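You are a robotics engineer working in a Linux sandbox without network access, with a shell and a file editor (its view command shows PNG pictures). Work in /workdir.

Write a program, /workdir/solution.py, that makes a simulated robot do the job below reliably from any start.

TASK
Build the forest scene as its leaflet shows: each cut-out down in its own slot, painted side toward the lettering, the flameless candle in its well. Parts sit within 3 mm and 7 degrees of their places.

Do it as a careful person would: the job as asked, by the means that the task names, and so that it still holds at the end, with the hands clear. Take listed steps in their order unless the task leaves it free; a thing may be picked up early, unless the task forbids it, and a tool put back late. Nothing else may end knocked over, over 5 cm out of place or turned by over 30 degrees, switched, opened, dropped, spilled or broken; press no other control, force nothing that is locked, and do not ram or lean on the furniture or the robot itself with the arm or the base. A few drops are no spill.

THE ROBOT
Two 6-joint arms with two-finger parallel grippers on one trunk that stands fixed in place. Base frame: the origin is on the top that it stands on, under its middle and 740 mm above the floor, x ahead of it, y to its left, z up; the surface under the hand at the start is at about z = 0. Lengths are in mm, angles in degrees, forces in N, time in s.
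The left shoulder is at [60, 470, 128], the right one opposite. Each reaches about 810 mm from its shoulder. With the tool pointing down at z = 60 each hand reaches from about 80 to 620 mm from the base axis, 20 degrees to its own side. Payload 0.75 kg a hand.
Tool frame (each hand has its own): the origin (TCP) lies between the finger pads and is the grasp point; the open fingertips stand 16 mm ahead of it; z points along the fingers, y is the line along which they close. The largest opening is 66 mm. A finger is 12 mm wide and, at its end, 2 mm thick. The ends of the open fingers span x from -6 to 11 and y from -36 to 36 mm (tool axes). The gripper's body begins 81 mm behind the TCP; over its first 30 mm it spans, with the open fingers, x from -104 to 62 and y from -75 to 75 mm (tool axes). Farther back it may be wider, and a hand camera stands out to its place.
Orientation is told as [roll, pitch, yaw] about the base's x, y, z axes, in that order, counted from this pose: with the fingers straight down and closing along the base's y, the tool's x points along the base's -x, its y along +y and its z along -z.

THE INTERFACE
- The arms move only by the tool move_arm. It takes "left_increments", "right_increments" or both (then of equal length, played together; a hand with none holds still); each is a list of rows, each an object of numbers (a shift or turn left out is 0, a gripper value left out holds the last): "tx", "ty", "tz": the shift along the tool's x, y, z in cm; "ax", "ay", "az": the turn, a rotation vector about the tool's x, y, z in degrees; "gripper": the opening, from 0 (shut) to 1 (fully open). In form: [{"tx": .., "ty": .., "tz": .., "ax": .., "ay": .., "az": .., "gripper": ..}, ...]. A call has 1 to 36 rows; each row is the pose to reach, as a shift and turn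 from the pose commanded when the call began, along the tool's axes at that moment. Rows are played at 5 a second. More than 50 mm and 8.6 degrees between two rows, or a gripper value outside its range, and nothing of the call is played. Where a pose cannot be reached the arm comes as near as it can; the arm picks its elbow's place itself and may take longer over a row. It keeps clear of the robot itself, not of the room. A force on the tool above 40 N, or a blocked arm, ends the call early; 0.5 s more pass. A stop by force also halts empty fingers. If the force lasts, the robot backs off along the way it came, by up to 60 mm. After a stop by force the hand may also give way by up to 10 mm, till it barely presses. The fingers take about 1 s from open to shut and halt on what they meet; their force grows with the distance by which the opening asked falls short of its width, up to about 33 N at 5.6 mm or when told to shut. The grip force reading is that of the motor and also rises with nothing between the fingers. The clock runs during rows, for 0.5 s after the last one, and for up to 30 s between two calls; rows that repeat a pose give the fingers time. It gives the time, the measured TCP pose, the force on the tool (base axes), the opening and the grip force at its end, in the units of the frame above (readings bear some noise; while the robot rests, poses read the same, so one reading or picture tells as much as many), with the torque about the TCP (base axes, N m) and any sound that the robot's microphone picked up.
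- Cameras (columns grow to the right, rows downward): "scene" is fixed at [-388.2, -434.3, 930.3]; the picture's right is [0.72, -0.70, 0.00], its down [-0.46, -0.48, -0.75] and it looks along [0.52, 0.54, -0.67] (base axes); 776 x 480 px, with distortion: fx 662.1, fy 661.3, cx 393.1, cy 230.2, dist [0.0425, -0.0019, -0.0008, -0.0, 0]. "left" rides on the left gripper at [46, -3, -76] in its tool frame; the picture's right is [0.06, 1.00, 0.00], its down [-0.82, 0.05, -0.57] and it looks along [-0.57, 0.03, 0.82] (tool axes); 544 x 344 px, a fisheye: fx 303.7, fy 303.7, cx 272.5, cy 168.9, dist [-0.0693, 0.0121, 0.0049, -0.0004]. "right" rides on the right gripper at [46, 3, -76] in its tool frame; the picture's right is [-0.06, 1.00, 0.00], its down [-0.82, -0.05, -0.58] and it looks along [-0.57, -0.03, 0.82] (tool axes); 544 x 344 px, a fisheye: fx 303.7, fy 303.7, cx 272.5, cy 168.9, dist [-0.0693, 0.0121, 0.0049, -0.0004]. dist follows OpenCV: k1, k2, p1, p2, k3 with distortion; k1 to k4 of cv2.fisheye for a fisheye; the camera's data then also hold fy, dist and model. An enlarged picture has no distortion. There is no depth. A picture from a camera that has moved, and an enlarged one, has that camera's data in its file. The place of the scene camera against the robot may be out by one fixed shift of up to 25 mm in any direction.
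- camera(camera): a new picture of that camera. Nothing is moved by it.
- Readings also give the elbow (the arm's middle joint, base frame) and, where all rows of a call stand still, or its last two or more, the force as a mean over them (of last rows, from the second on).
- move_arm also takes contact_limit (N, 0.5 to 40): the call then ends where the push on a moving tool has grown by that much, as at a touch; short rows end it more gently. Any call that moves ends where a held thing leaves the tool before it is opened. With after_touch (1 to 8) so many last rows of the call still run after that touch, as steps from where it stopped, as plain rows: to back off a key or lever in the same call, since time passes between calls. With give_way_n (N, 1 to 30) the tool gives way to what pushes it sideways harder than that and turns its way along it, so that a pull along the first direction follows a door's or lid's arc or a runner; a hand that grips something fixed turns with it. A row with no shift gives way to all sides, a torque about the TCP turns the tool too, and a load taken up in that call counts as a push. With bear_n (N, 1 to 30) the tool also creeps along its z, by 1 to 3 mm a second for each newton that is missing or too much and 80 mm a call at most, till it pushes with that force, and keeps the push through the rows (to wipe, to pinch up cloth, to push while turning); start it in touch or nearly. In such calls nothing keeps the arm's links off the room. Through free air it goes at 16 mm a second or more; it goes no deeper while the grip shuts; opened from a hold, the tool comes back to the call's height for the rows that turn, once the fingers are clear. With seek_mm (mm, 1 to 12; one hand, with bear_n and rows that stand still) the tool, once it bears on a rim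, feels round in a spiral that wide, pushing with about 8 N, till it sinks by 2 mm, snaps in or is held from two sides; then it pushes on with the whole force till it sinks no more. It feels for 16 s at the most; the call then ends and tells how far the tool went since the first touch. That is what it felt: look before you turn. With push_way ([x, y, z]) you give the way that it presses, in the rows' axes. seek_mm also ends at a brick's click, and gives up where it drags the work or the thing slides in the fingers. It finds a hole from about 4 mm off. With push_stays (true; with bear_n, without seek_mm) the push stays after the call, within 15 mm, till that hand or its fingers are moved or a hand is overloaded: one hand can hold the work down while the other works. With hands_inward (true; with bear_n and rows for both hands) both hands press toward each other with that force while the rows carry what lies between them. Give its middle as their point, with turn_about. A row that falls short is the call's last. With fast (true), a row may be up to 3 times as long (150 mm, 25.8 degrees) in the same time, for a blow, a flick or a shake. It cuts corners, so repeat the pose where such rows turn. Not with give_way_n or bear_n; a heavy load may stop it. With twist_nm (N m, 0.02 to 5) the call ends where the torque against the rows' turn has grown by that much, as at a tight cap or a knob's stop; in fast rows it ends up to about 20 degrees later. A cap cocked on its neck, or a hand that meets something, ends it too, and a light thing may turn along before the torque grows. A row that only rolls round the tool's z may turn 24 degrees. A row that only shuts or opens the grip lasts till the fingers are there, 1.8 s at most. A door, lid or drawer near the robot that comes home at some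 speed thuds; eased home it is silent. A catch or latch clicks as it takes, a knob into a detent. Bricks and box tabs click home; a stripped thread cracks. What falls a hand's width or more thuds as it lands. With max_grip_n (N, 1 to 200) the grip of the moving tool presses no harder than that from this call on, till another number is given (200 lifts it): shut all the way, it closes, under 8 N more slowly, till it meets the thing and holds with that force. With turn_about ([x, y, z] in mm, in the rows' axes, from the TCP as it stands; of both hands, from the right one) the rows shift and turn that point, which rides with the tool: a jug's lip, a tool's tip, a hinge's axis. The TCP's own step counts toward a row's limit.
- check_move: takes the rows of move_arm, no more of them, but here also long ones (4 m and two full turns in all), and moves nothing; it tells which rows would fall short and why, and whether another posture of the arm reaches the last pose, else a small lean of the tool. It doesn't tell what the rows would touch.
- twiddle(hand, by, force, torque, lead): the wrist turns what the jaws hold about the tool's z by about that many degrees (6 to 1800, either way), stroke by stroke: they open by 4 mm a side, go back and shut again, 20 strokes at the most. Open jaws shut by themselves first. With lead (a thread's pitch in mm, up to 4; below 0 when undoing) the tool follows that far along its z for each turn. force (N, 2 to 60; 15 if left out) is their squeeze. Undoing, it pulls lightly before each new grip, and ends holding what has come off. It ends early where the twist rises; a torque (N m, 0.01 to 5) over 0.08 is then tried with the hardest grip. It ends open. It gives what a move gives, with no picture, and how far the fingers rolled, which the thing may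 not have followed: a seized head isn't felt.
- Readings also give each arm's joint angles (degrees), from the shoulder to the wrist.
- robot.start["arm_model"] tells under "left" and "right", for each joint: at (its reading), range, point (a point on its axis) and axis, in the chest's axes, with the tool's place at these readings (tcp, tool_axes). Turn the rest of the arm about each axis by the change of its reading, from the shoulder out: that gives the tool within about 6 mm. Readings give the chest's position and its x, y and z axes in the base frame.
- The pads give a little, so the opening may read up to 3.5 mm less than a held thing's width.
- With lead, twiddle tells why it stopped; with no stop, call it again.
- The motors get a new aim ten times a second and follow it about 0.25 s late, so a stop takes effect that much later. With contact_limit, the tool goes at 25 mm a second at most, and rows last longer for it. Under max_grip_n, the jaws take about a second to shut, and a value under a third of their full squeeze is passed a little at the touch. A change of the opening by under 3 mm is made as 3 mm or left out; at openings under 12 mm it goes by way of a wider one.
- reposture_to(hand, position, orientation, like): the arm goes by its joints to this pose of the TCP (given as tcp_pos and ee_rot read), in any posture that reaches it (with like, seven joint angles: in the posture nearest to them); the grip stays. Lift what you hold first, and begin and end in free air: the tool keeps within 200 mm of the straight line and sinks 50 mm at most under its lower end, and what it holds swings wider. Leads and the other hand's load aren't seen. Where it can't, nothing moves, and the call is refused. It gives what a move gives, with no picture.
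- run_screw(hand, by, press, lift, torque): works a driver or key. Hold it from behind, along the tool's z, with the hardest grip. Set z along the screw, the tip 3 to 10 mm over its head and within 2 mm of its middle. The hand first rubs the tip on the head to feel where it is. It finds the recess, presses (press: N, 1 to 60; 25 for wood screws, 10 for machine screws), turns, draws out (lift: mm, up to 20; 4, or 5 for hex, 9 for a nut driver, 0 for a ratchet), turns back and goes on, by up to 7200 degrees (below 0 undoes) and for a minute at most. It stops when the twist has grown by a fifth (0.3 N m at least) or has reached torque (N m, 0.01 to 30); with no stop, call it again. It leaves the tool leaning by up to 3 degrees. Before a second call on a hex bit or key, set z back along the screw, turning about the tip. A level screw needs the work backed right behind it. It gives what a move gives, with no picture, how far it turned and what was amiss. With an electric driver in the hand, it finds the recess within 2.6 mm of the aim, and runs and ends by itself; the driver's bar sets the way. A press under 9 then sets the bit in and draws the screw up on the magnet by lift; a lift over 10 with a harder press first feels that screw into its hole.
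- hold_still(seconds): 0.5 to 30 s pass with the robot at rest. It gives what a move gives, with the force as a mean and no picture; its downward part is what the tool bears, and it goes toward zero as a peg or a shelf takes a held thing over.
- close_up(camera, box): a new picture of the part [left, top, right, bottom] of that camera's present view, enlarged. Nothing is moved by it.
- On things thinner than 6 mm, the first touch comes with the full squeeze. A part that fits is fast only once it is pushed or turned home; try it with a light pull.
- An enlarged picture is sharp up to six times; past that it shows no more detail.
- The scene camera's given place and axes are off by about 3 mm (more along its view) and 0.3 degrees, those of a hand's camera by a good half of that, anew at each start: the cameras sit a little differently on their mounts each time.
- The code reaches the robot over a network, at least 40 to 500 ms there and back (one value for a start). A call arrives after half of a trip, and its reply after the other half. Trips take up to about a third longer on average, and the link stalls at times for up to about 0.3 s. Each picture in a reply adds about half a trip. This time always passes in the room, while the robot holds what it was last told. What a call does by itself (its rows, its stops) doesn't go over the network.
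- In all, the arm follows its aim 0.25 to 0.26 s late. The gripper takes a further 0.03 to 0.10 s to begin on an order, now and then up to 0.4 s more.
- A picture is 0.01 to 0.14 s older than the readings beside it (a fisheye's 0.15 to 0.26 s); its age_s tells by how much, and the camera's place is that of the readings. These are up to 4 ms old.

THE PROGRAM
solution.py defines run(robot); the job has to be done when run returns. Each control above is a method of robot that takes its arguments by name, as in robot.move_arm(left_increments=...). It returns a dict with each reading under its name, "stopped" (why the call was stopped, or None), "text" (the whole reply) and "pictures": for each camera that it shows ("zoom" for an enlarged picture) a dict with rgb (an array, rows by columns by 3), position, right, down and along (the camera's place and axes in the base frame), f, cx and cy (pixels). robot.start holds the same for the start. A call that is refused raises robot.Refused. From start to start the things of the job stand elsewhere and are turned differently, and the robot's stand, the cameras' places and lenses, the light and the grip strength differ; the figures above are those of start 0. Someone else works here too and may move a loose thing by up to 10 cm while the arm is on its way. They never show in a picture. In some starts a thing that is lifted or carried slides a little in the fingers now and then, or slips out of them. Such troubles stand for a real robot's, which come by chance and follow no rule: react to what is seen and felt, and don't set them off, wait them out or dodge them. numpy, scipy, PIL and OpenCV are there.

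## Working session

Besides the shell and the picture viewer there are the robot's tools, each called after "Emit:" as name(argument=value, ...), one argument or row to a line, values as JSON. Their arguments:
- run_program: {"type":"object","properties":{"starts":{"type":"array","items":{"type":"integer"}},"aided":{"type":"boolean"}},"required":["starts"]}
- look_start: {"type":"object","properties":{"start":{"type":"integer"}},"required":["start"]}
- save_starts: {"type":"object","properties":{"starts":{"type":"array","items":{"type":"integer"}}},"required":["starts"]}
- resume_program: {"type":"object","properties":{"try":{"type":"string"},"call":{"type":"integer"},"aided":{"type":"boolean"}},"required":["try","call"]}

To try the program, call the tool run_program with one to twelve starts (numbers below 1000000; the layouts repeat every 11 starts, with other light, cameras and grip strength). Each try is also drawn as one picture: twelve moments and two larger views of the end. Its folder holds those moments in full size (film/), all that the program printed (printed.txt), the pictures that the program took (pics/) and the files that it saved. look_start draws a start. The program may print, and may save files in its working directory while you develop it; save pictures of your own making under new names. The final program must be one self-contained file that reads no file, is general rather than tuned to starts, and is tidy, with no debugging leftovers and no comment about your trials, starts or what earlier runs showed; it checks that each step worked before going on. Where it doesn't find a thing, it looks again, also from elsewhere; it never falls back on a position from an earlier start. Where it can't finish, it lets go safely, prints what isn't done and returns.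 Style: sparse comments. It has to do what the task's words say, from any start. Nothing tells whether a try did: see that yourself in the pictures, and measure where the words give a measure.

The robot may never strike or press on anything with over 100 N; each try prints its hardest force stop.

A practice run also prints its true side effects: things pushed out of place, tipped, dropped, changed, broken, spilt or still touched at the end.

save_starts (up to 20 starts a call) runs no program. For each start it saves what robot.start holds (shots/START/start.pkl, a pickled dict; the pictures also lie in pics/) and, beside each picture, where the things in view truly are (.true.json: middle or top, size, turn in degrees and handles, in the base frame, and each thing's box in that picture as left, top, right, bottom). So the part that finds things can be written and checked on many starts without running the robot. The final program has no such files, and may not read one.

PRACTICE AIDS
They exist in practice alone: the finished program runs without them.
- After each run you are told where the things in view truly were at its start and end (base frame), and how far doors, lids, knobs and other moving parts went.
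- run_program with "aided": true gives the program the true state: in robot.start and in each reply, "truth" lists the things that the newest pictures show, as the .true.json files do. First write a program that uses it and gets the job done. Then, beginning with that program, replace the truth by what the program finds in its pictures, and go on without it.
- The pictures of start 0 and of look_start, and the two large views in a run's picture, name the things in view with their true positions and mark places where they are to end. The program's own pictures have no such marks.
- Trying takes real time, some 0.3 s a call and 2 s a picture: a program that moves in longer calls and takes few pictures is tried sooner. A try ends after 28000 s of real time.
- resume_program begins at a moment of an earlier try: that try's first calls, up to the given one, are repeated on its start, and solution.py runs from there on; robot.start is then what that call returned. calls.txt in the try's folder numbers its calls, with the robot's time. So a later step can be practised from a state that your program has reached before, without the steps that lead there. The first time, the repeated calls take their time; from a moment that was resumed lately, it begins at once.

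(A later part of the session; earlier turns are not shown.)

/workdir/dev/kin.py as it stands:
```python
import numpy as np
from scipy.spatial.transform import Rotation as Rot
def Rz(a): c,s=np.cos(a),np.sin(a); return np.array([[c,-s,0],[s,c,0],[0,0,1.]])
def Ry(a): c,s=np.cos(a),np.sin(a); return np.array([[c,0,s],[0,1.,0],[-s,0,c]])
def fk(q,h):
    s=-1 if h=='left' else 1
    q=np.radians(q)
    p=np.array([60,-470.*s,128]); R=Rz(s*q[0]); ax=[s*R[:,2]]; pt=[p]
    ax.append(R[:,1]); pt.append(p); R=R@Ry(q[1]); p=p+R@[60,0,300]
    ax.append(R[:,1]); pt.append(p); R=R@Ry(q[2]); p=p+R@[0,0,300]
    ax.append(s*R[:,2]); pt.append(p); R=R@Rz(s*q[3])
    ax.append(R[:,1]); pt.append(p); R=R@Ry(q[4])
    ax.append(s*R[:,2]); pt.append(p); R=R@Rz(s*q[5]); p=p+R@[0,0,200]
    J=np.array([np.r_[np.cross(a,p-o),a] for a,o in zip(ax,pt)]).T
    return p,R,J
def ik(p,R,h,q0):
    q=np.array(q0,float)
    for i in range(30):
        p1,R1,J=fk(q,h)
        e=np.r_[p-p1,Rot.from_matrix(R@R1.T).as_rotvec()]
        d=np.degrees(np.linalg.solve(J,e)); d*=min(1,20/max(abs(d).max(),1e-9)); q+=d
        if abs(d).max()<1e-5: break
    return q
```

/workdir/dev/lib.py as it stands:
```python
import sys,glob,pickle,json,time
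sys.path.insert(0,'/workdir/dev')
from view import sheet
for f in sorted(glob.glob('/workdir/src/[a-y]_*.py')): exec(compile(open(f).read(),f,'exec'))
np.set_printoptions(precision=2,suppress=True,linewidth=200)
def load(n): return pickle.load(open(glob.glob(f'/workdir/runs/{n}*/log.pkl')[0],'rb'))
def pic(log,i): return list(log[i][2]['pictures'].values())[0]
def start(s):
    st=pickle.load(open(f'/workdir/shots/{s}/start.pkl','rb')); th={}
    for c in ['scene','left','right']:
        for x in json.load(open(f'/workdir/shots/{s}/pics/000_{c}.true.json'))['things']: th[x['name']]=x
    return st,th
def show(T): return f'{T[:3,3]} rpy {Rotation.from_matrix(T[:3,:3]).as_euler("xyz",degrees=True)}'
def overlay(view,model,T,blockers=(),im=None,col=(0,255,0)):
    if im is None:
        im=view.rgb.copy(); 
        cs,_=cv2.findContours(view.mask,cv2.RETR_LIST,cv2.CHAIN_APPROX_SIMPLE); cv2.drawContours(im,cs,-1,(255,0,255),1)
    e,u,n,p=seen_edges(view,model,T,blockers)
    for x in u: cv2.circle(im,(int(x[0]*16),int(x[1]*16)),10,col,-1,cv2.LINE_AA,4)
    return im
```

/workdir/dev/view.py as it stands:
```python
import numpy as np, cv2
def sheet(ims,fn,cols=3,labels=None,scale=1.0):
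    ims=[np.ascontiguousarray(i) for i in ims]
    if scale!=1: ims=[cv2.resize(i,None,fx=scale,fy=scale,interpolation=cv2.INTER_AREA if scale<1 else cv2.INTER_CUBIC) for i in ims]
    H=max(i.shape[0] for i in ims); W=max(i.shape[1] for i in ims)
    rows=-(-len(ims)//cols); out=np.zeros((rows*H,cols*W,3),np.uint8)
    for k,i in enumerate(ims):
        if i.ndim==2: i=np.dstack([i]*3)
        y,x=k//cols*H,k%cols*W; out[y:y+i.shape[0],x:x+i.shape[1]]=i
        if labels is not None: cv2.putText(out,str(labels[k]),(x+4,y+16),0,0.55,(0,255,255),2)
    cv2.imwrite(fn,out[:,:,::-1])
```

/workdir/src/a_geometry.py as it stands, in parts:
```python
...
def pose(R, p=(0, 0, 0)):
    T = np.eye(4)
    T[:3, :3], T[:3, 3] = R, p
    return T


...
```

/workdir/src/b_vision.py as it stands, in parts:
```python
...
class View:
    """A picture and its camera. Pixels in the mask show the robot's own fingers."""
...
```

View /workdir/start0/pics/000_scene.png

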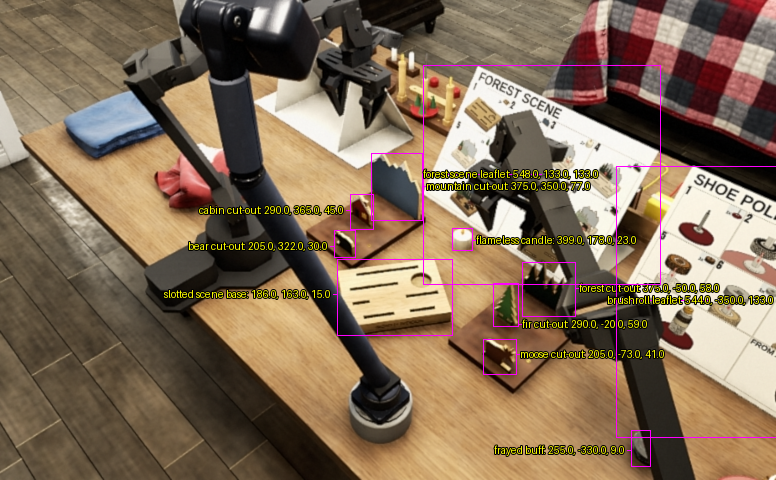

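```bash
cd /workdir; cat > /tmp/a.py <<'E'
exec(open('/workdir/dev/lib.py').read())
ims=[]
for s in range(11):
    st,th=start(s)
    print('---',s, 'L',st['left_tcp_pos'],st['left_ee_rot'],'R',st['right_tcp_pos'],'cam',np.round(st['pictures']['scene']['position']))
    for n,x in th.items():
        if 'cut-out' in n and 'mount' not in n: continue
        print('   ',n,{k:v for k,v in x.items() if k not in('name','box')})
    ims.append(st['pictures']['scene']['rgb'])
sheet(ims[:6],'/tmp/s1.png',cols=2,labels=range(6)); sheet(ims[6:],'/tmp/s2.png',cols=2,labels=range(6,11))
E
python3 /tmp/a.py
```

```text
--- 0 L [279.8, 361.4, 285.5] [0.3, 0.3, 0.0] R [290.3, 2.4, 218.8] cam [-388. -434.  930.]
    slotted scene base {'centre': [186.0, 163.0, 15.0], 'size': [190.0, 140.0, 30.0], 'yaw': -34.0, 'tilt': 0, 'foot_top_z': [0.0, 30.0]}
    mountain cut-out {'centre': [375.0, 350.0, 77.0], 'size': [144.0, 6.0, 142.0], 'yaw': -90.0, 'tilt': 0, 'foot_top_z': [6.0, 148.0]}
    flameless candle {'centre': [399.0, 178.0, 23.0], 'size': [38.0, 38.0, 46.0], 'yaw': -154.0, 'tilt': 0, 'foot_top_z': [0.0, 46.0]}
    forest scene leaflet {'centre': [548.0, 133.0, 133.0], 'size': [420.0, 193.0, 265.0], 'yaw': -92.0, 'tilt': 0, 'foot_top_z': [0.0, 265.0]}
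    frayed buff {'centre': [255.0, -330.0, 9.0], 'size': [53.0, 53.0, 18.0], 'yaw': -70.0, 'tilt': 0, 'foot_top_z': [0.0, 18.0]}
    brushroll leaflet {'centre': [544.0, -350.0, 133.0], 'size': [420.0, 193.0, 265.0], 'yaw': -90.0, 'tilt': 0, 'foot_top_z': [0.0, 265.0]}
--- 1 L [354.5, 373.7, 247.7] [0.2, 0.5, -0.1] R [290.0, 0.4, 218.1] cam [-140. 1172.  790.]
    slotted scene base {'centre': [115.0, 198.0, 15.0], 'size': [190.0, 140.0, 30.0], 'yaw': 147.0, 'tilt': 0, 'foot_top_z': [0.0, 30.0]}
    mountain cut-out {'centre': [375.0, 400.0, 77.0], 'size': [144.0, 6.0, 142.0], 'yaw': -90.0, 'tilt': 0, 'foot_top_z': [6.0, 148.0]}
    flameless candle {'centre': [287.0, 220.0, 23.0], 'size': [38.0, 38.0, 46.0], 'yaw': 167.0, 'tilt': 0, 'foot_top_z': [0.0, 46.0]}
    forest scene leaflet {'centre': [541.0, 288.0, 133.0], 'size': [420.0, 193.0, 265.0], 'yaw': -91.0, 'tilt': 0, 'foot_top_z': [0.0, 265.0]}
    frayed buff {'centre': [255.0, -280.0, 9.0], 'size': [53.0, 53.0, 18.0], 'yaw': -70.0, 'tilt': 0, 'foot_top_z': [0.0, 18.0]}
    brushroll leaflet {'centre': [544.0, -300.0, 133.0], 'size': [420.0, 193.0, 265.0], 'yaw': -90.0, 'tilt': 0, 'foot_top_z': [0.0, 265.0]}
    carousel post {'centre': [690.0, 533.0, 80.0], 'size': [20.0, 20.0, 149.0], 'yaw': 90.0, 'tilt': 0, 'foot_top_z': [5.0, 154.0]}
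--- 2 L [345.7, 439.9, 279.4] [0.2, 0.4, -0.1] R [395.5, -471.0, 204.4] cam [-556. -831.  889.]
    slotted scene base {'centre': [169.0, 214.0, 15.0], 'size': [190.0, 140.0, 30.0], 'yaw': -179.0, 'tilt': 0, 'foot_top_z': [0.0, 30.0]}
    mountain cut-out {'centre': [375.0, 400.0, 77.0], 'size': [144.0, 6.0, 142.0], 'yaw': -90.0, 'tilt': 0, 'foot_top_z': [6.0, 148.0]}
    flameless candle {'centre': [356.0, 262.0, 23.0], 'size': [38.0, 38.0, 46.0], 'yaw': 31.0, 'tilt': 0, 'foot_top_z': [0.0, 46.0]}
    brass thumb nut {'centre': [250.0, -440.0, 124.0], 'size': [34.0, 34.0, 19.0], 'yaw': -60.0, 'tilt': 0, 'foot_top_z': [115.0, 134.0]}
    clamping flange {'centre': [250.0, -440.0, 109.0], 'size': [41.0, 41.0, 12.0], 'yaw': -90.0, 'tilt': 0, 'foot_top_z': [103.0, 115.0]}
    tan bristle ring {'centre': [250.0, -440.0, 94.0], 'size': [53.0, 53.0, 18.0], 'yaw': -90.0, 'tilt': 0, 'foot_top_z': [85.0, 103.0]}
    buff {'centre': [250.0, -440.0, 76.0], 'size': [53.0, 53.0, 18.0], 'yaw': -90.0, 'tilt': 0, 'foot_top_z': [67.0, 85.0]}
    black bristle ring {'centre': [250.0, -440.0, 40.0], 'size': [53.0, 53.0, 18.0], 'yaw': -90.0, 'tilt': 0, 'foot_top_z': [31.0, 49.0]}
    brushroll stand {'centre': [250.0, -440.0, 65.0], 'size': [144.0, 144.0, 130.0], 'yaw': -90.0, 'tilt': 0, 'foot_top_z': [0.0, 130.0]}
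    brushroll leaflet {'centre': [544.0, -300.0, 133.0], 'size': [420.0, 193.0, 265.0], 'yaw': -90.0, 'tilt': 0, 'foot_top_z': [0.0, 265.0]}
--- 3 L [302.3, 411.8, 328.5] [0.2, 0.4, 0.0] R [395.0, -471.3, 203.8] cam [-347. -592.  758.]
    slotted scene base {'centre': [130.0, 184.0, 15.0], 'size': [190.0, 140.0, 30.0], 'yaw': 105.0, 'tilt': 0, 'foot_top_z': [0.0, 30.0]}
    mountain cut-out {'centre': [375.0, 400.0, 77.0], 'size': [144.0, 6.0, 142.0], 'yaw': -90.0, 'tilt': 0, 'foot_top_z': [6.0, 148.0]}
    flameless candle {'centre': [329.0, 216.0, 23.0], 'size': [38.0, 38.0, 46.0], 'yaw': 168.0, 'tilt': 0, 'foot_top_z': [0.0, 46.0]}
    brass thumb nut {'centre': [250.0, -440.0, 124.0], 'size': [34.0, 34.0, 19.0], 'yaw': -62.0, 'tilt': 0, 'foot_top_z': [115.0, 134.0]}
    clamping flange {'centre': [250.0, -440.0, 109.0], 'size': [41.0, 41.0, 12.0], 'yaw': -90.0, 'tilt': 0, 'foot_top_z': [103.0, 115.0]}
    tan bristle ring {'centre': [250.0, -440.0, 94.0], 'size': [53.0, 53.0, 18.0], 'yaw': -90.0, 'tilt': 0, 'foot_top_z': [85.0, 103.0]}
    buff {'centre': [250.0, -440.0, 76.0], 'size': [53.0, 53.0, 18.0], 'yaw': -90.0, 'tilt': 0, 'foot_top_z': [67.0, 85.0]}
    black bristle ring {'centre': [250.0, -440.0, 40.0], 'size': [53.0, 53.0, 18.0], 'yaw': -90.0, 'tilt': 0, 'foot_top_z': [31.0, 49.0]}
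    brushroll stand {'centre': [250.0, -440.0, 65.0], 'size': [144.0, 144.0, 130.0], 'yaw': -90.0, 'tilt': 0, 'foot_top_z': [0.0, 130.0]}
    brushroll leaflet {'centre': [544.0, -300.0, 133.0], 'size': [420.0, 193.0, 265.0], 'yaw': -90.0, 'tilt': 0, 'foot_top_z': [0.0, 265.0]}
--- 4 L [371.9, 444.2, 261.8] [0.2, 0.4, -0.1] R [395.5, -471.1, 203.8] cam [ -97. -636.  831.]
    slotted scene base {'centre': [177.0, 212.0, 15.0], 'size': [190.0, 140.0, 30.0], 'yaw': -38.0, 'tilt': 0, 'foot_top_z': [0.0, 30.0]}
    mountain cut-out {'centre': [375.0, 400.0, 77.0], 'size': [144.0, 6.0, 142.0], 'yaw': -90.0, 'tilt': 0, 'foot_top_z': [6.0, 148.0]}
    flameless candle {'centre': [347.0, 166.0, 23.0], 'size': [38.0, 38.0, 46.0], 'yaw': -108.0, 'tilt': 0, 'foot_top_z': [0.0, 46.0]}
    brass thumb nut {'centre': [250.0, -441.0, 124.0], 'size': [34.0, 34.0, 19.0], 'yaw': -69.0, 'tilt': 0, 'foot_top_z': [115.0, 134.0]}
    clamping flange {'centre': [250.0, -441.0, 109.0], 'size': [41.0, 41.0, 12.0], 'yaw': -90.0, 'tilt': 0, 'foot_top_z': [103.0, 115.0]}
    tan bristle ring {'centre': [250.0, -440.0, 94.0], 'size': [53.0, 53.0, 18.0], 'yaw': -90.0, 'tilt': 0, 'foot_top_z': [85.0, 103.0]}
    buff {'centre': [250.0, -440.0, 76.0], 'size': [53.0, 53.0, 18.0], 'yaw': -90.0, 'tilt': 0, 'foot_top_z': [67.0, 85.0]}
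    black bristle ring {'centre': [250.0, -441.0, 40.0], 'size': [53.0, 53.0, 18.0], 'yaw': -90.0, 'tilt': 0, 'foot_top_z': [31.0, 49.0]}
    brushroll stand {'centre': [250.0, -441.0, 65.0], 'size': [144.0, 144.0, 130.0], 'yaw': -90.0, 'tilt': 0, 'foot_top_z': [0.0, 130.0]}
    brushroll leaflet {'centre': [544.0, -300.0, 133.0], 'size': [420.0, 193.0, 265.0], 'yaw': -90.0, 'tilt': 0, 'foot_top_z': [0.0, 265.0]}
--- 5 L [266.9, 387.3, 341.9] [0.2, 0.4, 0.1] R [395.3, -471.1, 203.9] cam [-292. -715.  687.]
    slotted scene base {'centre': [98.0, 176.0, 15.0], 'size': [190.0, 140.0, 30.0], 'yaw': -50.0, 'tilt': 0, 'foot_top_z': [0.0, 30.0]}
    mountain cut-out {'centre': [375.0, 400.0, 77.0], 'size': [144.0, 6.0, 142.0], 'yaw': -90.0, 'tilt': 0, 'foot_top_z': [6.0, 148.0]}
    flameless candle {'centre': [336.0, 173.0, 23.0], 'size': [38.0, 38.0, 46.0], 'yaw': -159.0, 'tilt': 0, 'foot_top_z': [0.0, 46.0]}
    brass thumb nut {'centre': [250.0, -440.0, 124.0], 'size': [34.0, 34.0, 19.0], 'yaw': -66.0, 'tilt': 0, 'foot_top_z': [115.0, 134.0]}
    clamping flange {'centre': [250.0, -441.0, 109.0], 'size': [41.0, 41.0, 12.0], 'yaw': -90.0, 'tilt': 0, 'foot_top_z': [103.0, 115.0]}
    tan bristle ring {'centre': [250.0, -441.0, 94.0], 'size': [53.0, 53.0, 18.0], 'yaw': -90.0, 'tilt': 0, 'foot_top_z': [85.0, 103.0]}
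    buff {'centre': [250.0, -441.0, 76.0], 'size': [53.0, 53.0, 18.0], 'yaw': -90.0, 'tilt': 0, 'foot_top_z': [67.0, 85.0]}
    black bristle ring {'centre': [250.0, -441.0, 40.0], 'size': [53.0, 53.0, 18.0], 'yaw': -90.0, 'tilt': 0, 'foot_top_z': [31.0, 49.0]}
    brushroll stand {'centre': [250.0, -440.0, 65.0], 'size': [144.0, 144.0, 130.0], 'yaw': -90.0, 'tilt': 0, 'foot_top_z': [0.0, 130.0]}
    brushroll leaflet {'centre': [544.0, -300.0, 133.0], 'size': [420.0, 193.0, 265.0], 'yaw': -90.0, 'tilt': 0, 'foot_top_z': [0.0, 265.0]}
--- 6 L [319.9, 398.6, 312.7] [0.2, 0.4, 0.0] R [290.1, 6.2, 217.1] cam [-299. -420. 1047.]
    slotted scene base {'centre': [136.0, 209.0, 15.0], 'size': [190.0, 140.0, 30.0], 'yaw': -50.0, 'tilt': 0, 'foot_top_z': [0.0, 30.0]}
    mountain cut-out {'centre': [375.0, 400.0, 77.0], 'size': [144.0, 6.0, 142.0], 'yaw': -90.0, 'tilt': 0, 'foot_top_z': [6.0, 148.0]}
    flameless candle {'centre': [139.0, -16.0, 23.0], 'size': [38.0, 38.0, 46.0], 'yaw': 10.0, 'tilt': 0, 'foot_top_z': [0.0, 46.0]}
    forest scene leaflet {'centre': [536.0, 268.0, 133.0], 'size': [420.0, 193.0, 265.0], 'yaw': -97.0, 'tilt': 0, 'foot_top_z': [0.0, 265.0]}
    frayed buff {'centre': [255.0, -280.0, 9.0], 'size': [53.0, 53.0, 18.0], 'yaw': -70.0, 'tilt': 0, 'foot_top_z': [0.0, 18.0]}
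    brushroll leaflet {'centre': [544.0, -300.0, 133.0], 'size': [420.0, 193.0, 265.0], 'yaw': -90.0, 'tilt': 0, 'foot_top_z': [0.0, 265.0]}
--- 7 L [272.4, 403.1, 295.6] [0.0, 0.3, 0.0] R [395.3, -471.1, 203.7] cam [-162. -691.  721.]
    slotted scene base {'centre': [204.0, 203.0, 15.0], 'size': [190.0, 140.0, 30.0], 'yaw': -53.0, 'tilt': 0, 'foot_top_z': [0.0, 30.0]}
    mountain cut-out {'centre': [375.0, 400.0, 77.0], 'size': [144.0, 6.0, 142.0], 'yaw': -90.0, 'tilt': 0, 'foot_top_z': [6.0, 148.0]}
    flameless candle {'centre': [369.0, 129.0, 23.0], 'size': [38.0, 38.0, 46.0], 'yaw': 76.0, 'tilt': 0, 'foot_top_z': [0.0, 46.0]}
    brass thumb nut {'centre': [250.0, -441.0, 124.0], 'size': [34.0, 34.0, 19.0], 'yaw': -64.0, 'tilt': 0, 'foot_top_z': [115.0, 134.0]}
    clamping flange {'centre': [250.0, -440.0, 109.0], 'size': [41.0, 41.0, 12.0], 'yaw': -90.0, 'tilt': 0, 'foot_top_z': [103.0, 115.0]}
    tan bristle ring {'centre': [250.0, -440.0, 94.0], 'size': [53.0, 53.0, 18.0], 'yaw': -90.0, 'tilt': 0, 'foot_top_z': [85.0, 103.0]}
    buff {'centre': [250.0, -440.0, 76.0], 'size': [53.0, 53.0, 18.0], 'yaw': -90.0, 'tilt': 0, 'foot_top_z': [67.0, 85.0]}
    black bristle ring {'centre': [250.0, -440.0, 40.0], 'size': [53.0, 53.0, 18.0], 'yaw': -90.0, 'tilt': 0, 'foot_top_z': [31.0, 49.0]}
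    brushroll stand {'centre': [250.0, -441.0, 65.0], 'size': [144.0, 144.0, 130.0], 'yaw': -90.0, 'tilt': 0, 'foot_top_z': [0.0, 130.0]}
    brushroll leaflet {'centre': [544.0, -300.0, 133.0], 'size': [420.0, 193.0, 265.0], 'yaw': -90.0, 'tilt': 0, 'foot_top_z': [0.0, 265.0]}
--- 8 L [317.1, 403.4, 337.0] [0.2, 0.5, 0.0] R [395.1, -471.1, 203.8] cam [-554. -672. 1042.]
    slotted scene base {'centre': [199.0, 203.0, 15.0], 'size': [190.0, 140.0, 30.0], 'yaw': 150.0, 'tilt': 0, 'foot_top_z': [0.0, 30.0]}
    mountain cut-out {'centre': [375.0, 400.0, 77.0], 'size': [144.0, 6.0, 142.0], 'yaw': -90.0, 'tilt': 0, 'foot_top_z': [6.0, 148.0]}
    flameless candle {'centre': [147.0, 31.0, 23.0], 'size': [38.0, 38.0, 46.0], 'yaw': 138.0, 'tilt': 0, 'foot_top_z': [0.0, 46.0]}
    brass thumb nut {'centre': [250.0, -440.0, 124.0], 'size': [34.0, 34.0, 19.0], 'yaw': -64.0, 'tilt': 0, 'foot_top_z': [115.0, 134.0]}
    clamping flange {'centre': [250.0, -441.0, 109.0], 'size': [41.0, 41.0, 12.0], 'yaw': -90.0, 'tilt': 0, 'foot_top_z': [103.0, 115.0]}
    tan bristle ring {'centre': [250.0, -441.0, 94.0], 'size': [53.0, 53.0, 18.0], 'yaw': -90.0, 'tilt': 0, 'foot_top_z': [85.0, 103.0]}
    buff {'centre': [250.0, -440.0, 76.0], 'size': [53.0, 53.0, 18.0], 'yaw': -90.0, 'tilt': 0, 'foot_top_z': [67.0, 85.0]}
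    black bristle ring {'centre': [250.0, -441.0, 40.0], 'size': [53.0, 53.0, 18.0], 'yaw': -90.0, 'tilt': 0, 'foot_top_z': [31.0, 49.0]}
    brushroll stand {'centre': [250.0, -440.0, 65.0], 'size': [144.0, 144.0, 130.0], 'yaw': -90.0, 'tilt': 0, 'foot_top_z': [0.0, 130.0]}
    brushroll leaflet {'centre': [544.0, -300.0, 133.0], 'size': [420.0, 193.0, 265.0], 'yaw': -90.0, 'tilt': 0, 'foot_top_z': [0.0, 265.0]}
--- 9 L [309.9, 474.1, 327.1] [-0.1, 0.5, -0.1] R [395.8, -469.7, 204.6] cam [ -331. -1183.  1298.]
    slotted scene base {'centre': [145.0, 150.0, 15.0], 'size': [190.0, 140.0, 30.0], 'yaw': 81.0, 'tilt': 0, 'foot_top_z': [0.0, 30.0]}
    mountain cut-out {'centre': [375.0, 350.0, 77.0], 'size': [144.0, 6.0, 142.0], 'yaw': -90.0, 'tilt': 0, 'foot_top_z': [6.0, 148.0]}
    flameless candle {'centre': [150.0, 326.0, 23.0], 'size': [38.0, 38.0, 46.0], 'yaw': 110.0, 'tilt': 0, 'foot_top_z': [0.0, 46.0]}
    brass thumb nut {'centre': [250.0, -490.0, 124.0], 'size': [34.0, 34.0, 19.0], 'yaw': -70.0, 'tilt': 0, 'foot_top_z': [115.0, 134.0]}
    clamping flange {'centre': [250.0, -490.0, 109.0], 'size': [41.0, 41.0, 12.0], 'yaw': -90.0, 'tilt': 0, 'foot_top_z': [103.0, 115.0]}
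    tan bristle ring {'centre': [250.0, -490.0, 94.0], 'size': [53.0, 53.0, 18.0], 'yaw': -90.0, 'tilt': 0, 'foot_top_z': [85.0, 103.0]}
    buff {'centre': [250.0, -490.0, 76.0], 'size': [53.0, 53.0, 18.0], 'yaw': -90.0, 'tilt': 0, 'foot_top_z': [67.0, 85.0]}
    black bristle ring {'centre': [250.0, -490.0, 40.0], 'size': [53.0, 53.0, 18.0], 'yaw': -90.0, 'tilt': 0, 'foot_top_z': [31.0, 49.0]}
    brushroll leaflet {'centre': [544.0, -350.0, 133.0], 'size': [420.0, 193.0, 265.0], 'yaw': -90.0, 'tilt': 0, 'foot_top_z': [0.0, 265.0]}
    brushroll stand {'centre': [250.0, -490.0, 65.0], 'size': [144.0, 144.0, 130.0], 'yaw': -90.0, 'tilt': 0, 'foot_top_z': [0.0, 130.0]}
--- 10 L [345.6, 383.0, 307.6] [0.2, 0.5, -0.1] R [395.3, -468.8, 203.8] cam [-401. -699. 1105.]
    slotted scene base {'centre': [160.0, 173.0, 15.0], 'size': [190.0, 140.0, 30.0], 'yaw': 117.0, 'tilt': 0, 'foot_top_z': [0.0, 30.0]}
    mountain cut-out {'centre': [375.0, 400.0, 77.0], 'size': [144.0, 6.0, 142.0], 'yaw': -90.0, 'tilt': 0, 'foot_top_z': [6.0, 148.0]}
    flameless candle {'centre': [198.0, -148.0, 23.0], 'size': [38.0, 38.0, 46.0], 'yaw': -75.0, 'tilt': 0, 'foot_top_z': [0.0, 46.0]}
    brass thumb nut {'centre': [251.0, -439.0, 124.0], 'size': [34.0, 34.0, 19.0], 'yaw': -152.0, 'tilt': 0, 'foot_top_z': [115.0, 134.0]}
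    clamping flange {'centre': [251.0, -439.0, 109.0], 'size': [41.0, 41.0, 12.0], 'yaw': -92.0, 'tilt': 0, 'foot_top_z': [103.0, 115.0]}
    tan bristle ring {'centre': [251.0, -439.0, 94.0], 'size': [53.0, 53.0, 18.0], 'yaw': -92.0, 'tilt': 0, 'foot_top_z': [85.0, 103.0]}
    buff {'centre': [251.0, -439.0, 76.0], 'size': [53.0, 53.0, 18.0], 'yaw': -91.0, 'tilt': 0, 'foot_top_z': [67.0, 85.0]}
    black bristle ring {'centre': [251.0, -439.0, 40.0], 'size': [53.0, 53.0, 18.0], 'yaw': -91.0, 'tilt': 0, 'foot_top_z': [31.0, 49.0]}
    brushroll stand {'centre': [251.0, -439.0, 65.0], 'size': [144.0, 144.0, 130.0], 'yaw': -91.0, 'tilt': 0, 'foot_top_z': [0.0, 130.0]}
    brushroll leaflet {'centre': [544.0, -300.0, 133.0], 'size': [420.0, 193.0, 265.0], 'yaw': -90.0, 'tilt': 0, 'foot_top_z': [0.0, 265.0]}
```

View /tmp/s1.png

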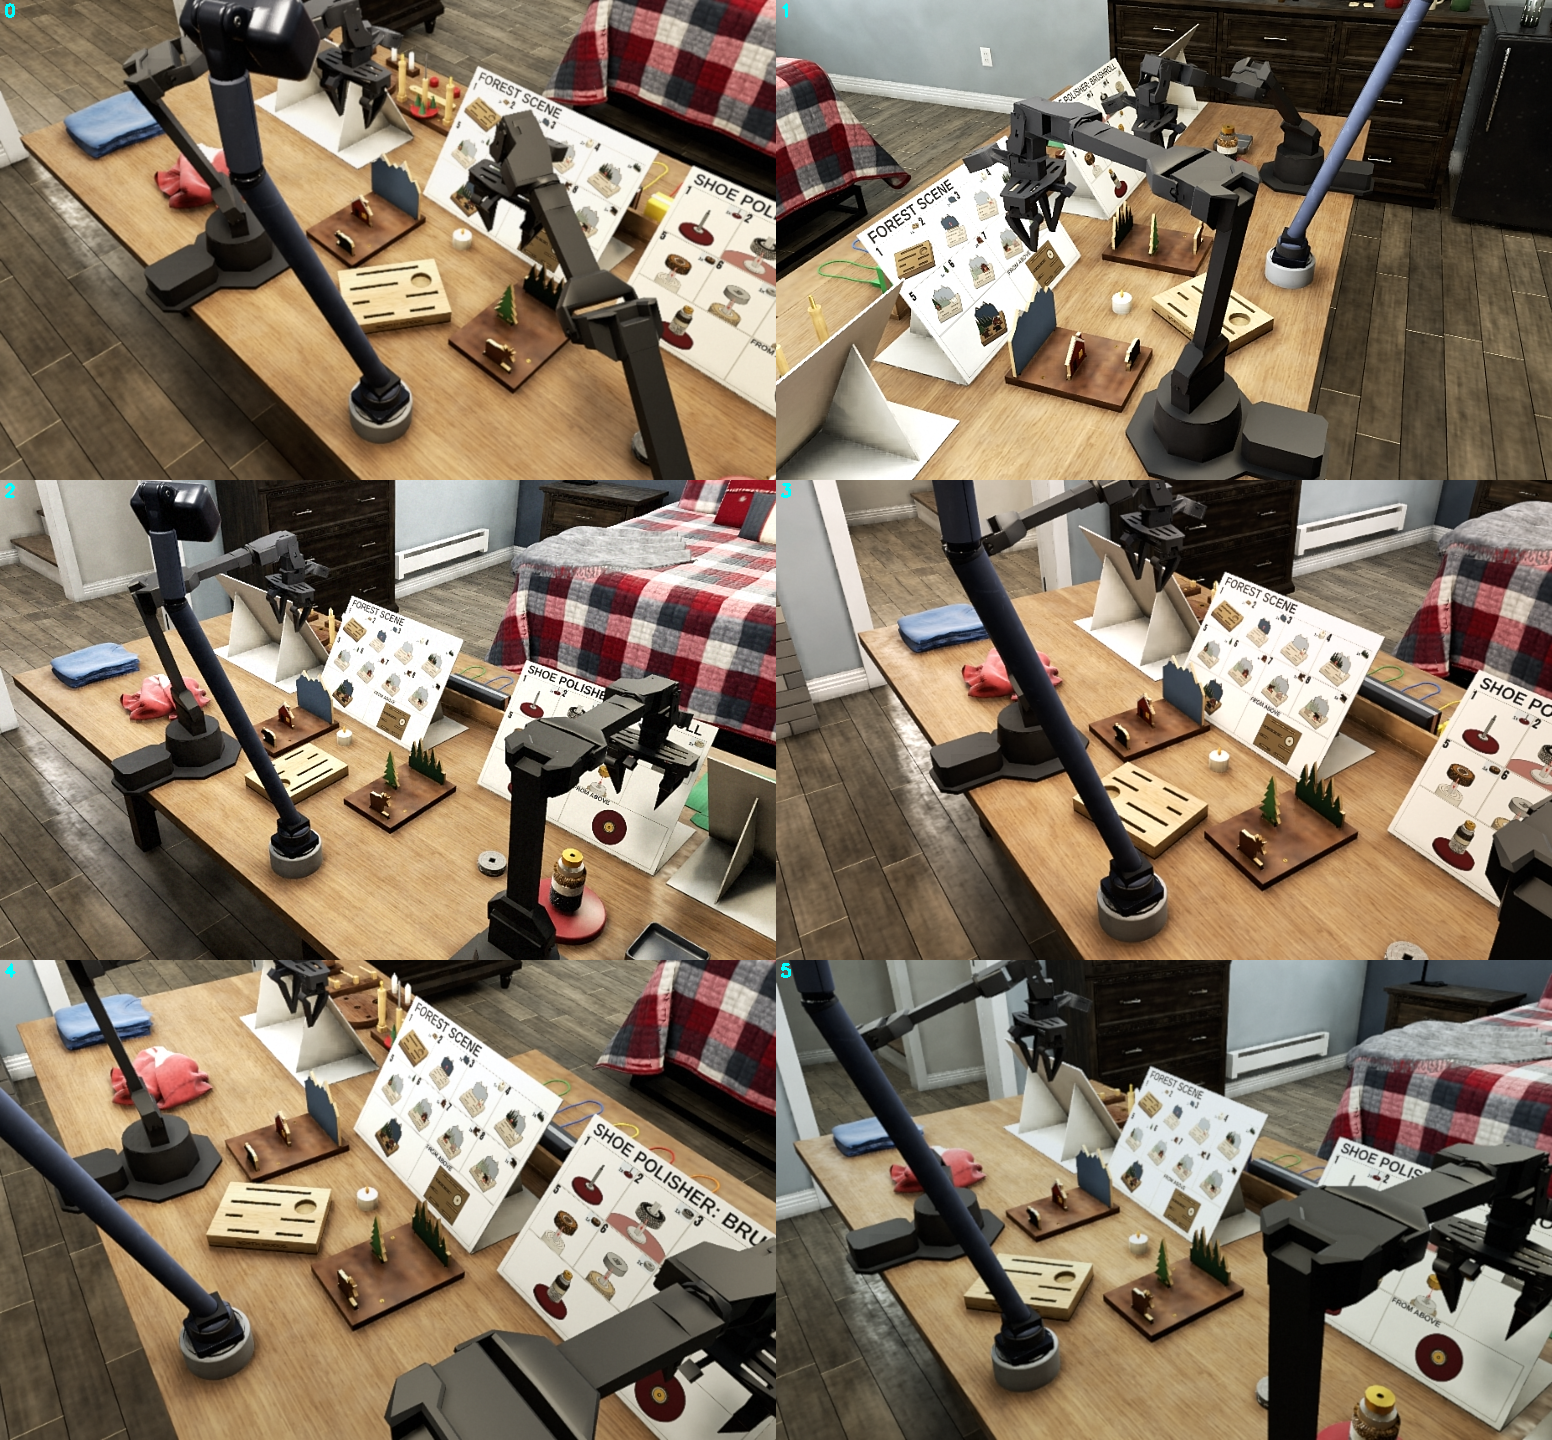

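View /tmp/s2.png

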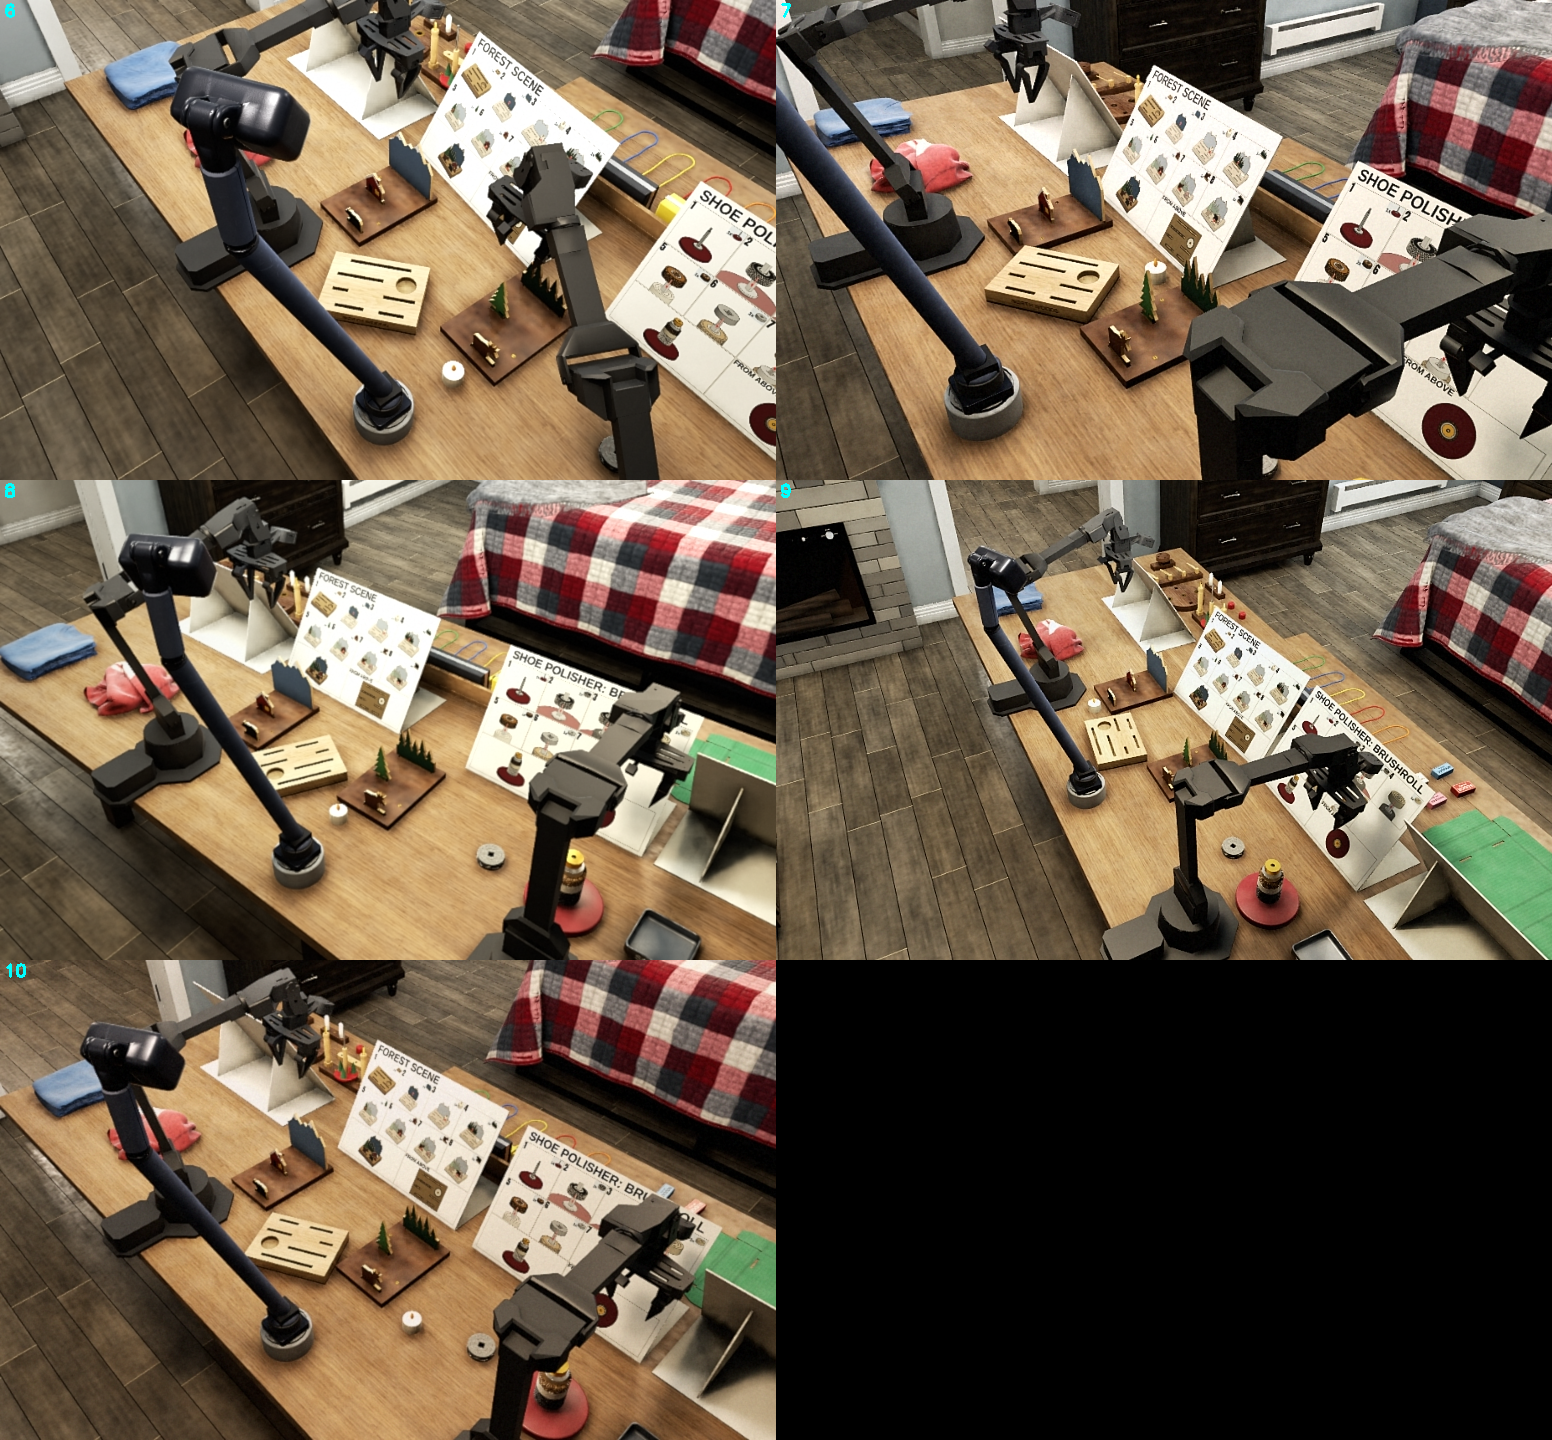

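```bash
cd /workdir; cat > /tmp/a.py <<'E'
exec(open('/workdir/dev/lib.py').read())
from kin import *
import matplotlib; 
E
python3 /tmp/a.py; cat > /tmp/a.py <<'E'
exec(open('/workdir/dev/lib.py').read())
from kin import *
R0=np.diag([-1.,1,-1])
rot=lambda e:Rotation.from_euler('xyz',e,degrees=True).as_matrix()@R0
for s in range(20):
    st,_=start(s)
    print(s,[np.round(fk(np.delete(st[h+'_joint angles'],2),h)[0]-st[h+'_tcp_pos'],1) for h in('left','right')],end=' ')
    c=st['pictures']['left']; T=pose(rot(st['left_ee_rot']),st['left_tcp_pos']); print(show(inv(T)@View(c).T),round(c['f'],1))
print(c['position'],c['right'])
for run in ('006','007'):
    log=load(run); D=[]
    for n,k,o in log:
        if 'cmd' in o and 'left_tcp_pos' in o:
            q0=np.delete(o['left_joint angles'],2); q=ik(np.array(o['left_tcp_pos']),rot(o['left_ee_rot']),'left',q0); qc=ik(*o['cmd'],'left',q0)
            p,R,J=fk(q,'left'); tau=J[:3].T@o['left_ft_force']/1000+J[3:].T@o['left_moment']
            D.append(np.r_[q-qc,tau,q,np.hypot(p[0]-60,p[1]-470)])
    D=np.array(D)
    for j in range(6):
        A=np.c_[D[:,6+j],np.ones(len(D)),(D[:,18]-350)/100]; c=np.linalg.lstsq(A,D[:,j],rcond=None)[0]; r=D[:,j]-A@c
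        print(run,j,c,'res',np.median(abs(r)).round(3),r.std().round(3),'tau',np.percentile(D[:,6+j],[5,20,50,80,95]))
print(log[5][2]['text'])
E
python3 /tmp/a.py
```

```text
0 [array([ 0.6,  0.1, -0.1]), array([-0.1,  0.3, -0.2])] [ 46.8   -3.2  -76.77] rpy [-35.11  -0.05  86.46] 303.7
1 [array([0.1, 0. , 0.1]), array([ 0.2,  0.2, -0.6])] [ 46.67  -3.51 -77.11] rpy [-35.03   0.03  86.49] 303.7
2 [array([ 0.1, -0.1, -0.2]), array([ 0.2,  0.1, -0.7])] [ 46.73  -3.41 -76.99] rpy [-35.17  -0.09  86.66] 303.7
3 [array([ 0.3,  0.3, -0.2]), array([ 0.3,  0.4, -0.6])] [ 46.54  -3.63 -77.19] rpy [-35.12  -0.02  86.62] 303.7
4 [array([ 0.5, -0.3, -0.1]), array([ 0.2,  0.2, -0.1])] [ 46.43  -3.51 -77.29] rpy [-35.04  -0.06  86.51] 303.7
5 [array([ 0.1, -0.1,  0.2]), array([ 0.4,  0.2, -0.2])] [ 46.75  -3.45 -77.19] rpy [-35.05   0.1   86.58] 303.7
6 [array([ 0.6,  0. , -0.1]), array([-0.1,  0.2, -0.9])] [ 46.44  -3.43 -76.89] rpy [-35.05   0.06  86.51] 303.7
7 [array([ 0.3, -0.1,  0.3]), array([ 0. , -0.2, -0.5])] [ 46.9   -3.3  -77.06] rpy [-35.09   0.04  86.59] 303.7
8 [array([ 0.5, -0.2, -0.3]), array([ 0.2,  0.2, -0.6])] [ 46.77  -3.43 -76.81] rpy [-35.06  -0.06  86.57] 303.7
9 [array([ 0.5, -0.1, -0.2]), array([ 0.3, -0.1, -0.4])] [ 46.67  -3.31 -76.99] rpy [-35.2   -0.01  86.55] 303.7
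10 [array([ 0.3, -0.4, -0.2]), array([ 0.4, -0.3, -0.1])] [ 46.57  -3.11 -76.81] rpy [-35.01   0.06  86.64] 303.7
11 [array([0.1, 0.2, 0.1]), array([ 0. ,  0.3, -0.6])] [ 46.74  -3.67 -76.98] rpy [-35.05   0.    86.55] 303.7
12 [array([ 0.4, -0.3, -0. ]), array([ 0.5,  0.2, -0.5])] [ 46.74  -3.6  -76.8 ] rpy [-35.06   0.1   86.51] 303.7
13 [array([ 0.3, -0.5,  0.1]), array([ 0.2, -0.3, -0.1])] [ 46.93  -3.51 -76.99] rpy [-35.11  -0.02  86.56] 303.7
14 [array([ 0.3, -0.2, -0.3]), array([ 0.1, -0.1, -0.5])] [ 46.65  -3.29 -77.08] rpy [-35.06   0.08  86.56] 303.7
15 [array([ 0.2, -0.1, -0.2]), array([ 0.1,  0.2, -0.1])] [ 46.64  -3.4  -77.1 ] rpy [-35.07  -0.09  86.56] 303.7
16 [array([ 0.5, -0.3, -0.2]), array([ 0.3,  0. , -0.3])] [ 46.58  -3.45 -77.21] rpy [-35.04  -0.04  86.58] 303.7
17 [array([ 0.2,  0. , -0.1]), array([ 0.3, -0.1, -0. ])] [ 46.64  -3.43 -76.99] rpy [-35.09   0.06  86.63] 303.7
18 [array([ 0.2, -0.4, -0.2]), array([ 0. , -0.3, -0.5])] [ 46.97  -3.5  -76.79] rpy [-35.15  -0.04  86.62] 303.7
19 [array([ 0.1, -0.3, -0.2]), array([ 0.1,  0. , -0.8])] [ 46.66  -3.69 -77.11] rpy [-35.06  -0.07  86.48] 303.7
[320.5 452.4 362.4] [-0.06  1.    0.  ]
006 0 [ 1.44 -1.93 -0.8 ] res 1.642 2.644 tau [-1.79 -0.49 -0.01  0.31  0.85]
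006 1 [ 0.17 -2.79 -2.36] res 2.645 3.355 tau [-2.5  -1.3   0.34  1.94  3.71]
006 2 [ 0.13 -3.88 -3.04] res 3.47 4.612 tau [-4.32 -2.84  0.51  4.36  5.07]
006 3 [ 0.51  0.48 -0.69] res 1.466 2.318 tau [-0.62 -0.27  0.03  0.16  0.54]
006 4 [-0.4   3.72  2.57] res 2.581 3.203 tau [-2.44 -1.46  0.03  2.28  2.92]
006 5 [-2.11 -0.8  -0.04] res 0.977 1.677 tau [-0.08 -0.04  0.    0.03  0.06]
007 0 [ 0.06  0.   -0.  ] res 0.116 0.183 tau [-1.42 -0.33 -0.06  0.26  0.85]
007 1 [0.29 0.67 0.12] res 0.453 0.616 tau [-2.83 -1.76 -0.07  1.41  3.68]
007 2 [ 0.15  0.2  -0.04] res 0.179 0.283 tau [-4.17 -2.82 -1.37  2.95  5.06]
007 3 [-0.33 -0.11 -0.04] res 0.118 0.207 tau [-0.36 -0.24  0.04  0.22  0.52]
007 4 [-0.07  0.14  0.06] res 0.258 0.364 tau [-2.5  -0.79 -0.08  1.32  2.9 ]
007 5 [1.14 0.06 0.03] res 0.169 0.239 tau [-0.08 -0.04 -0.    0.04  0.07]
time_s: 10.1
left_tcp_pos: [205.8, -5.1, 97.5]
left_ee_rot: [0.9, -10.5, -92.8]
left_ft_force: [-1.3, 5.2, 2.1]
left_moment: [-0.03, 0.0, 0.01]
left_width: 25.9
left_grip_force: 0.1
left_joint angles: [71.8, 23.5, 0.0, 83.0, 3.2, 63.5, -22.2]
left_elbow: [114.9, 304.2, 379.0]
right_tcp_pos: [395.5, -471.3, 203.8]
right_ee_rot: [-0.2, 0.7, 0.1]
right_ft_force: [6.3, 0.3, 4.3]
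right_moment: [0.07, 0.44, 0.01]
right_width: 66.0
right_grip_force: 0.1
right_joint angles: [-0.1, -3.9, 0.0, 99.2, -0.2, 85.4, -0.2]
right_elbow: [99.0, -470.0, 431.1]
left joints allow a turn about the tool's z of: [150.0, -190.0]
chest position: [0.0, 0.0, 128.0]
chest axes: [[1.0, 0.0, 0.0], [0.0, 1.0, 0.0], [0.0, 0.0, 1.0]]Traceback (most recent call last):
  File "/tmp/a.py", line 3, in <module>
    import matplotlib;
    ^^^^^^^^^^^^^^^^^
ModuleNotFoundError: No module named 'matplotlib'
```

```bash
cd /workdir; cat > /tmp/a.py <<'E'
exec(open('/workdir/dev/lib.py').read())
from kin import *
R0=np.diag([-1.,1,-1])
rot=lambda e:Rotation.from_euler('xyz',e,degrees=True).as_matrix()@R0
log=load('007'); print([list(map(float,pic(log,7)[k])) for k in('position','right','down')], pic(log,7)['age_s'] if 'age_s' in pic(log,7) else pic(log,7).keys()); prev=None
np.set_printoptions(formatter={'float':lambda v:f'{v:6.2f}'})
for i,(n,k,o) in enumerate(log[:100]):
    if 'cmd' in o and 'left_tcp_pos' in o:
        q0=np.delete(o['left_joint angles'],2); q=ik(np.array(o['left_tcp_pos']),rot(o['left_ee_rot']),'left',q0); qc=ik(*o['cmd'],'left',q0)
        p,R,J=fk(q,'left'); tau=J[:3].T@o['left_ft_force']/1000
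        if prev is not None: print(f'{i:3d}',np.clip(qc-prev,-9,9),'lag',q-qc,'tau',tau[:3],int(np.hypot(p[0]-60,p[1]-470)))
        prev=qc
E
python3 /tmp/a.py
```

```text
Traceback (most recent call last):
  File "/tmp/a.py", line 5, in <module>
    log=load('007'); print([list(map(float,pic(log,7)[k])) for k in('position','right','down')], pic(log,7)['age_s'] if 'age_s' in pic(log,7) else pic(log,7).keys()); prev=None
                                           ~~~^^^^^^^
  File "<string>", line 7, in pic
IndexError: list index out of range
```

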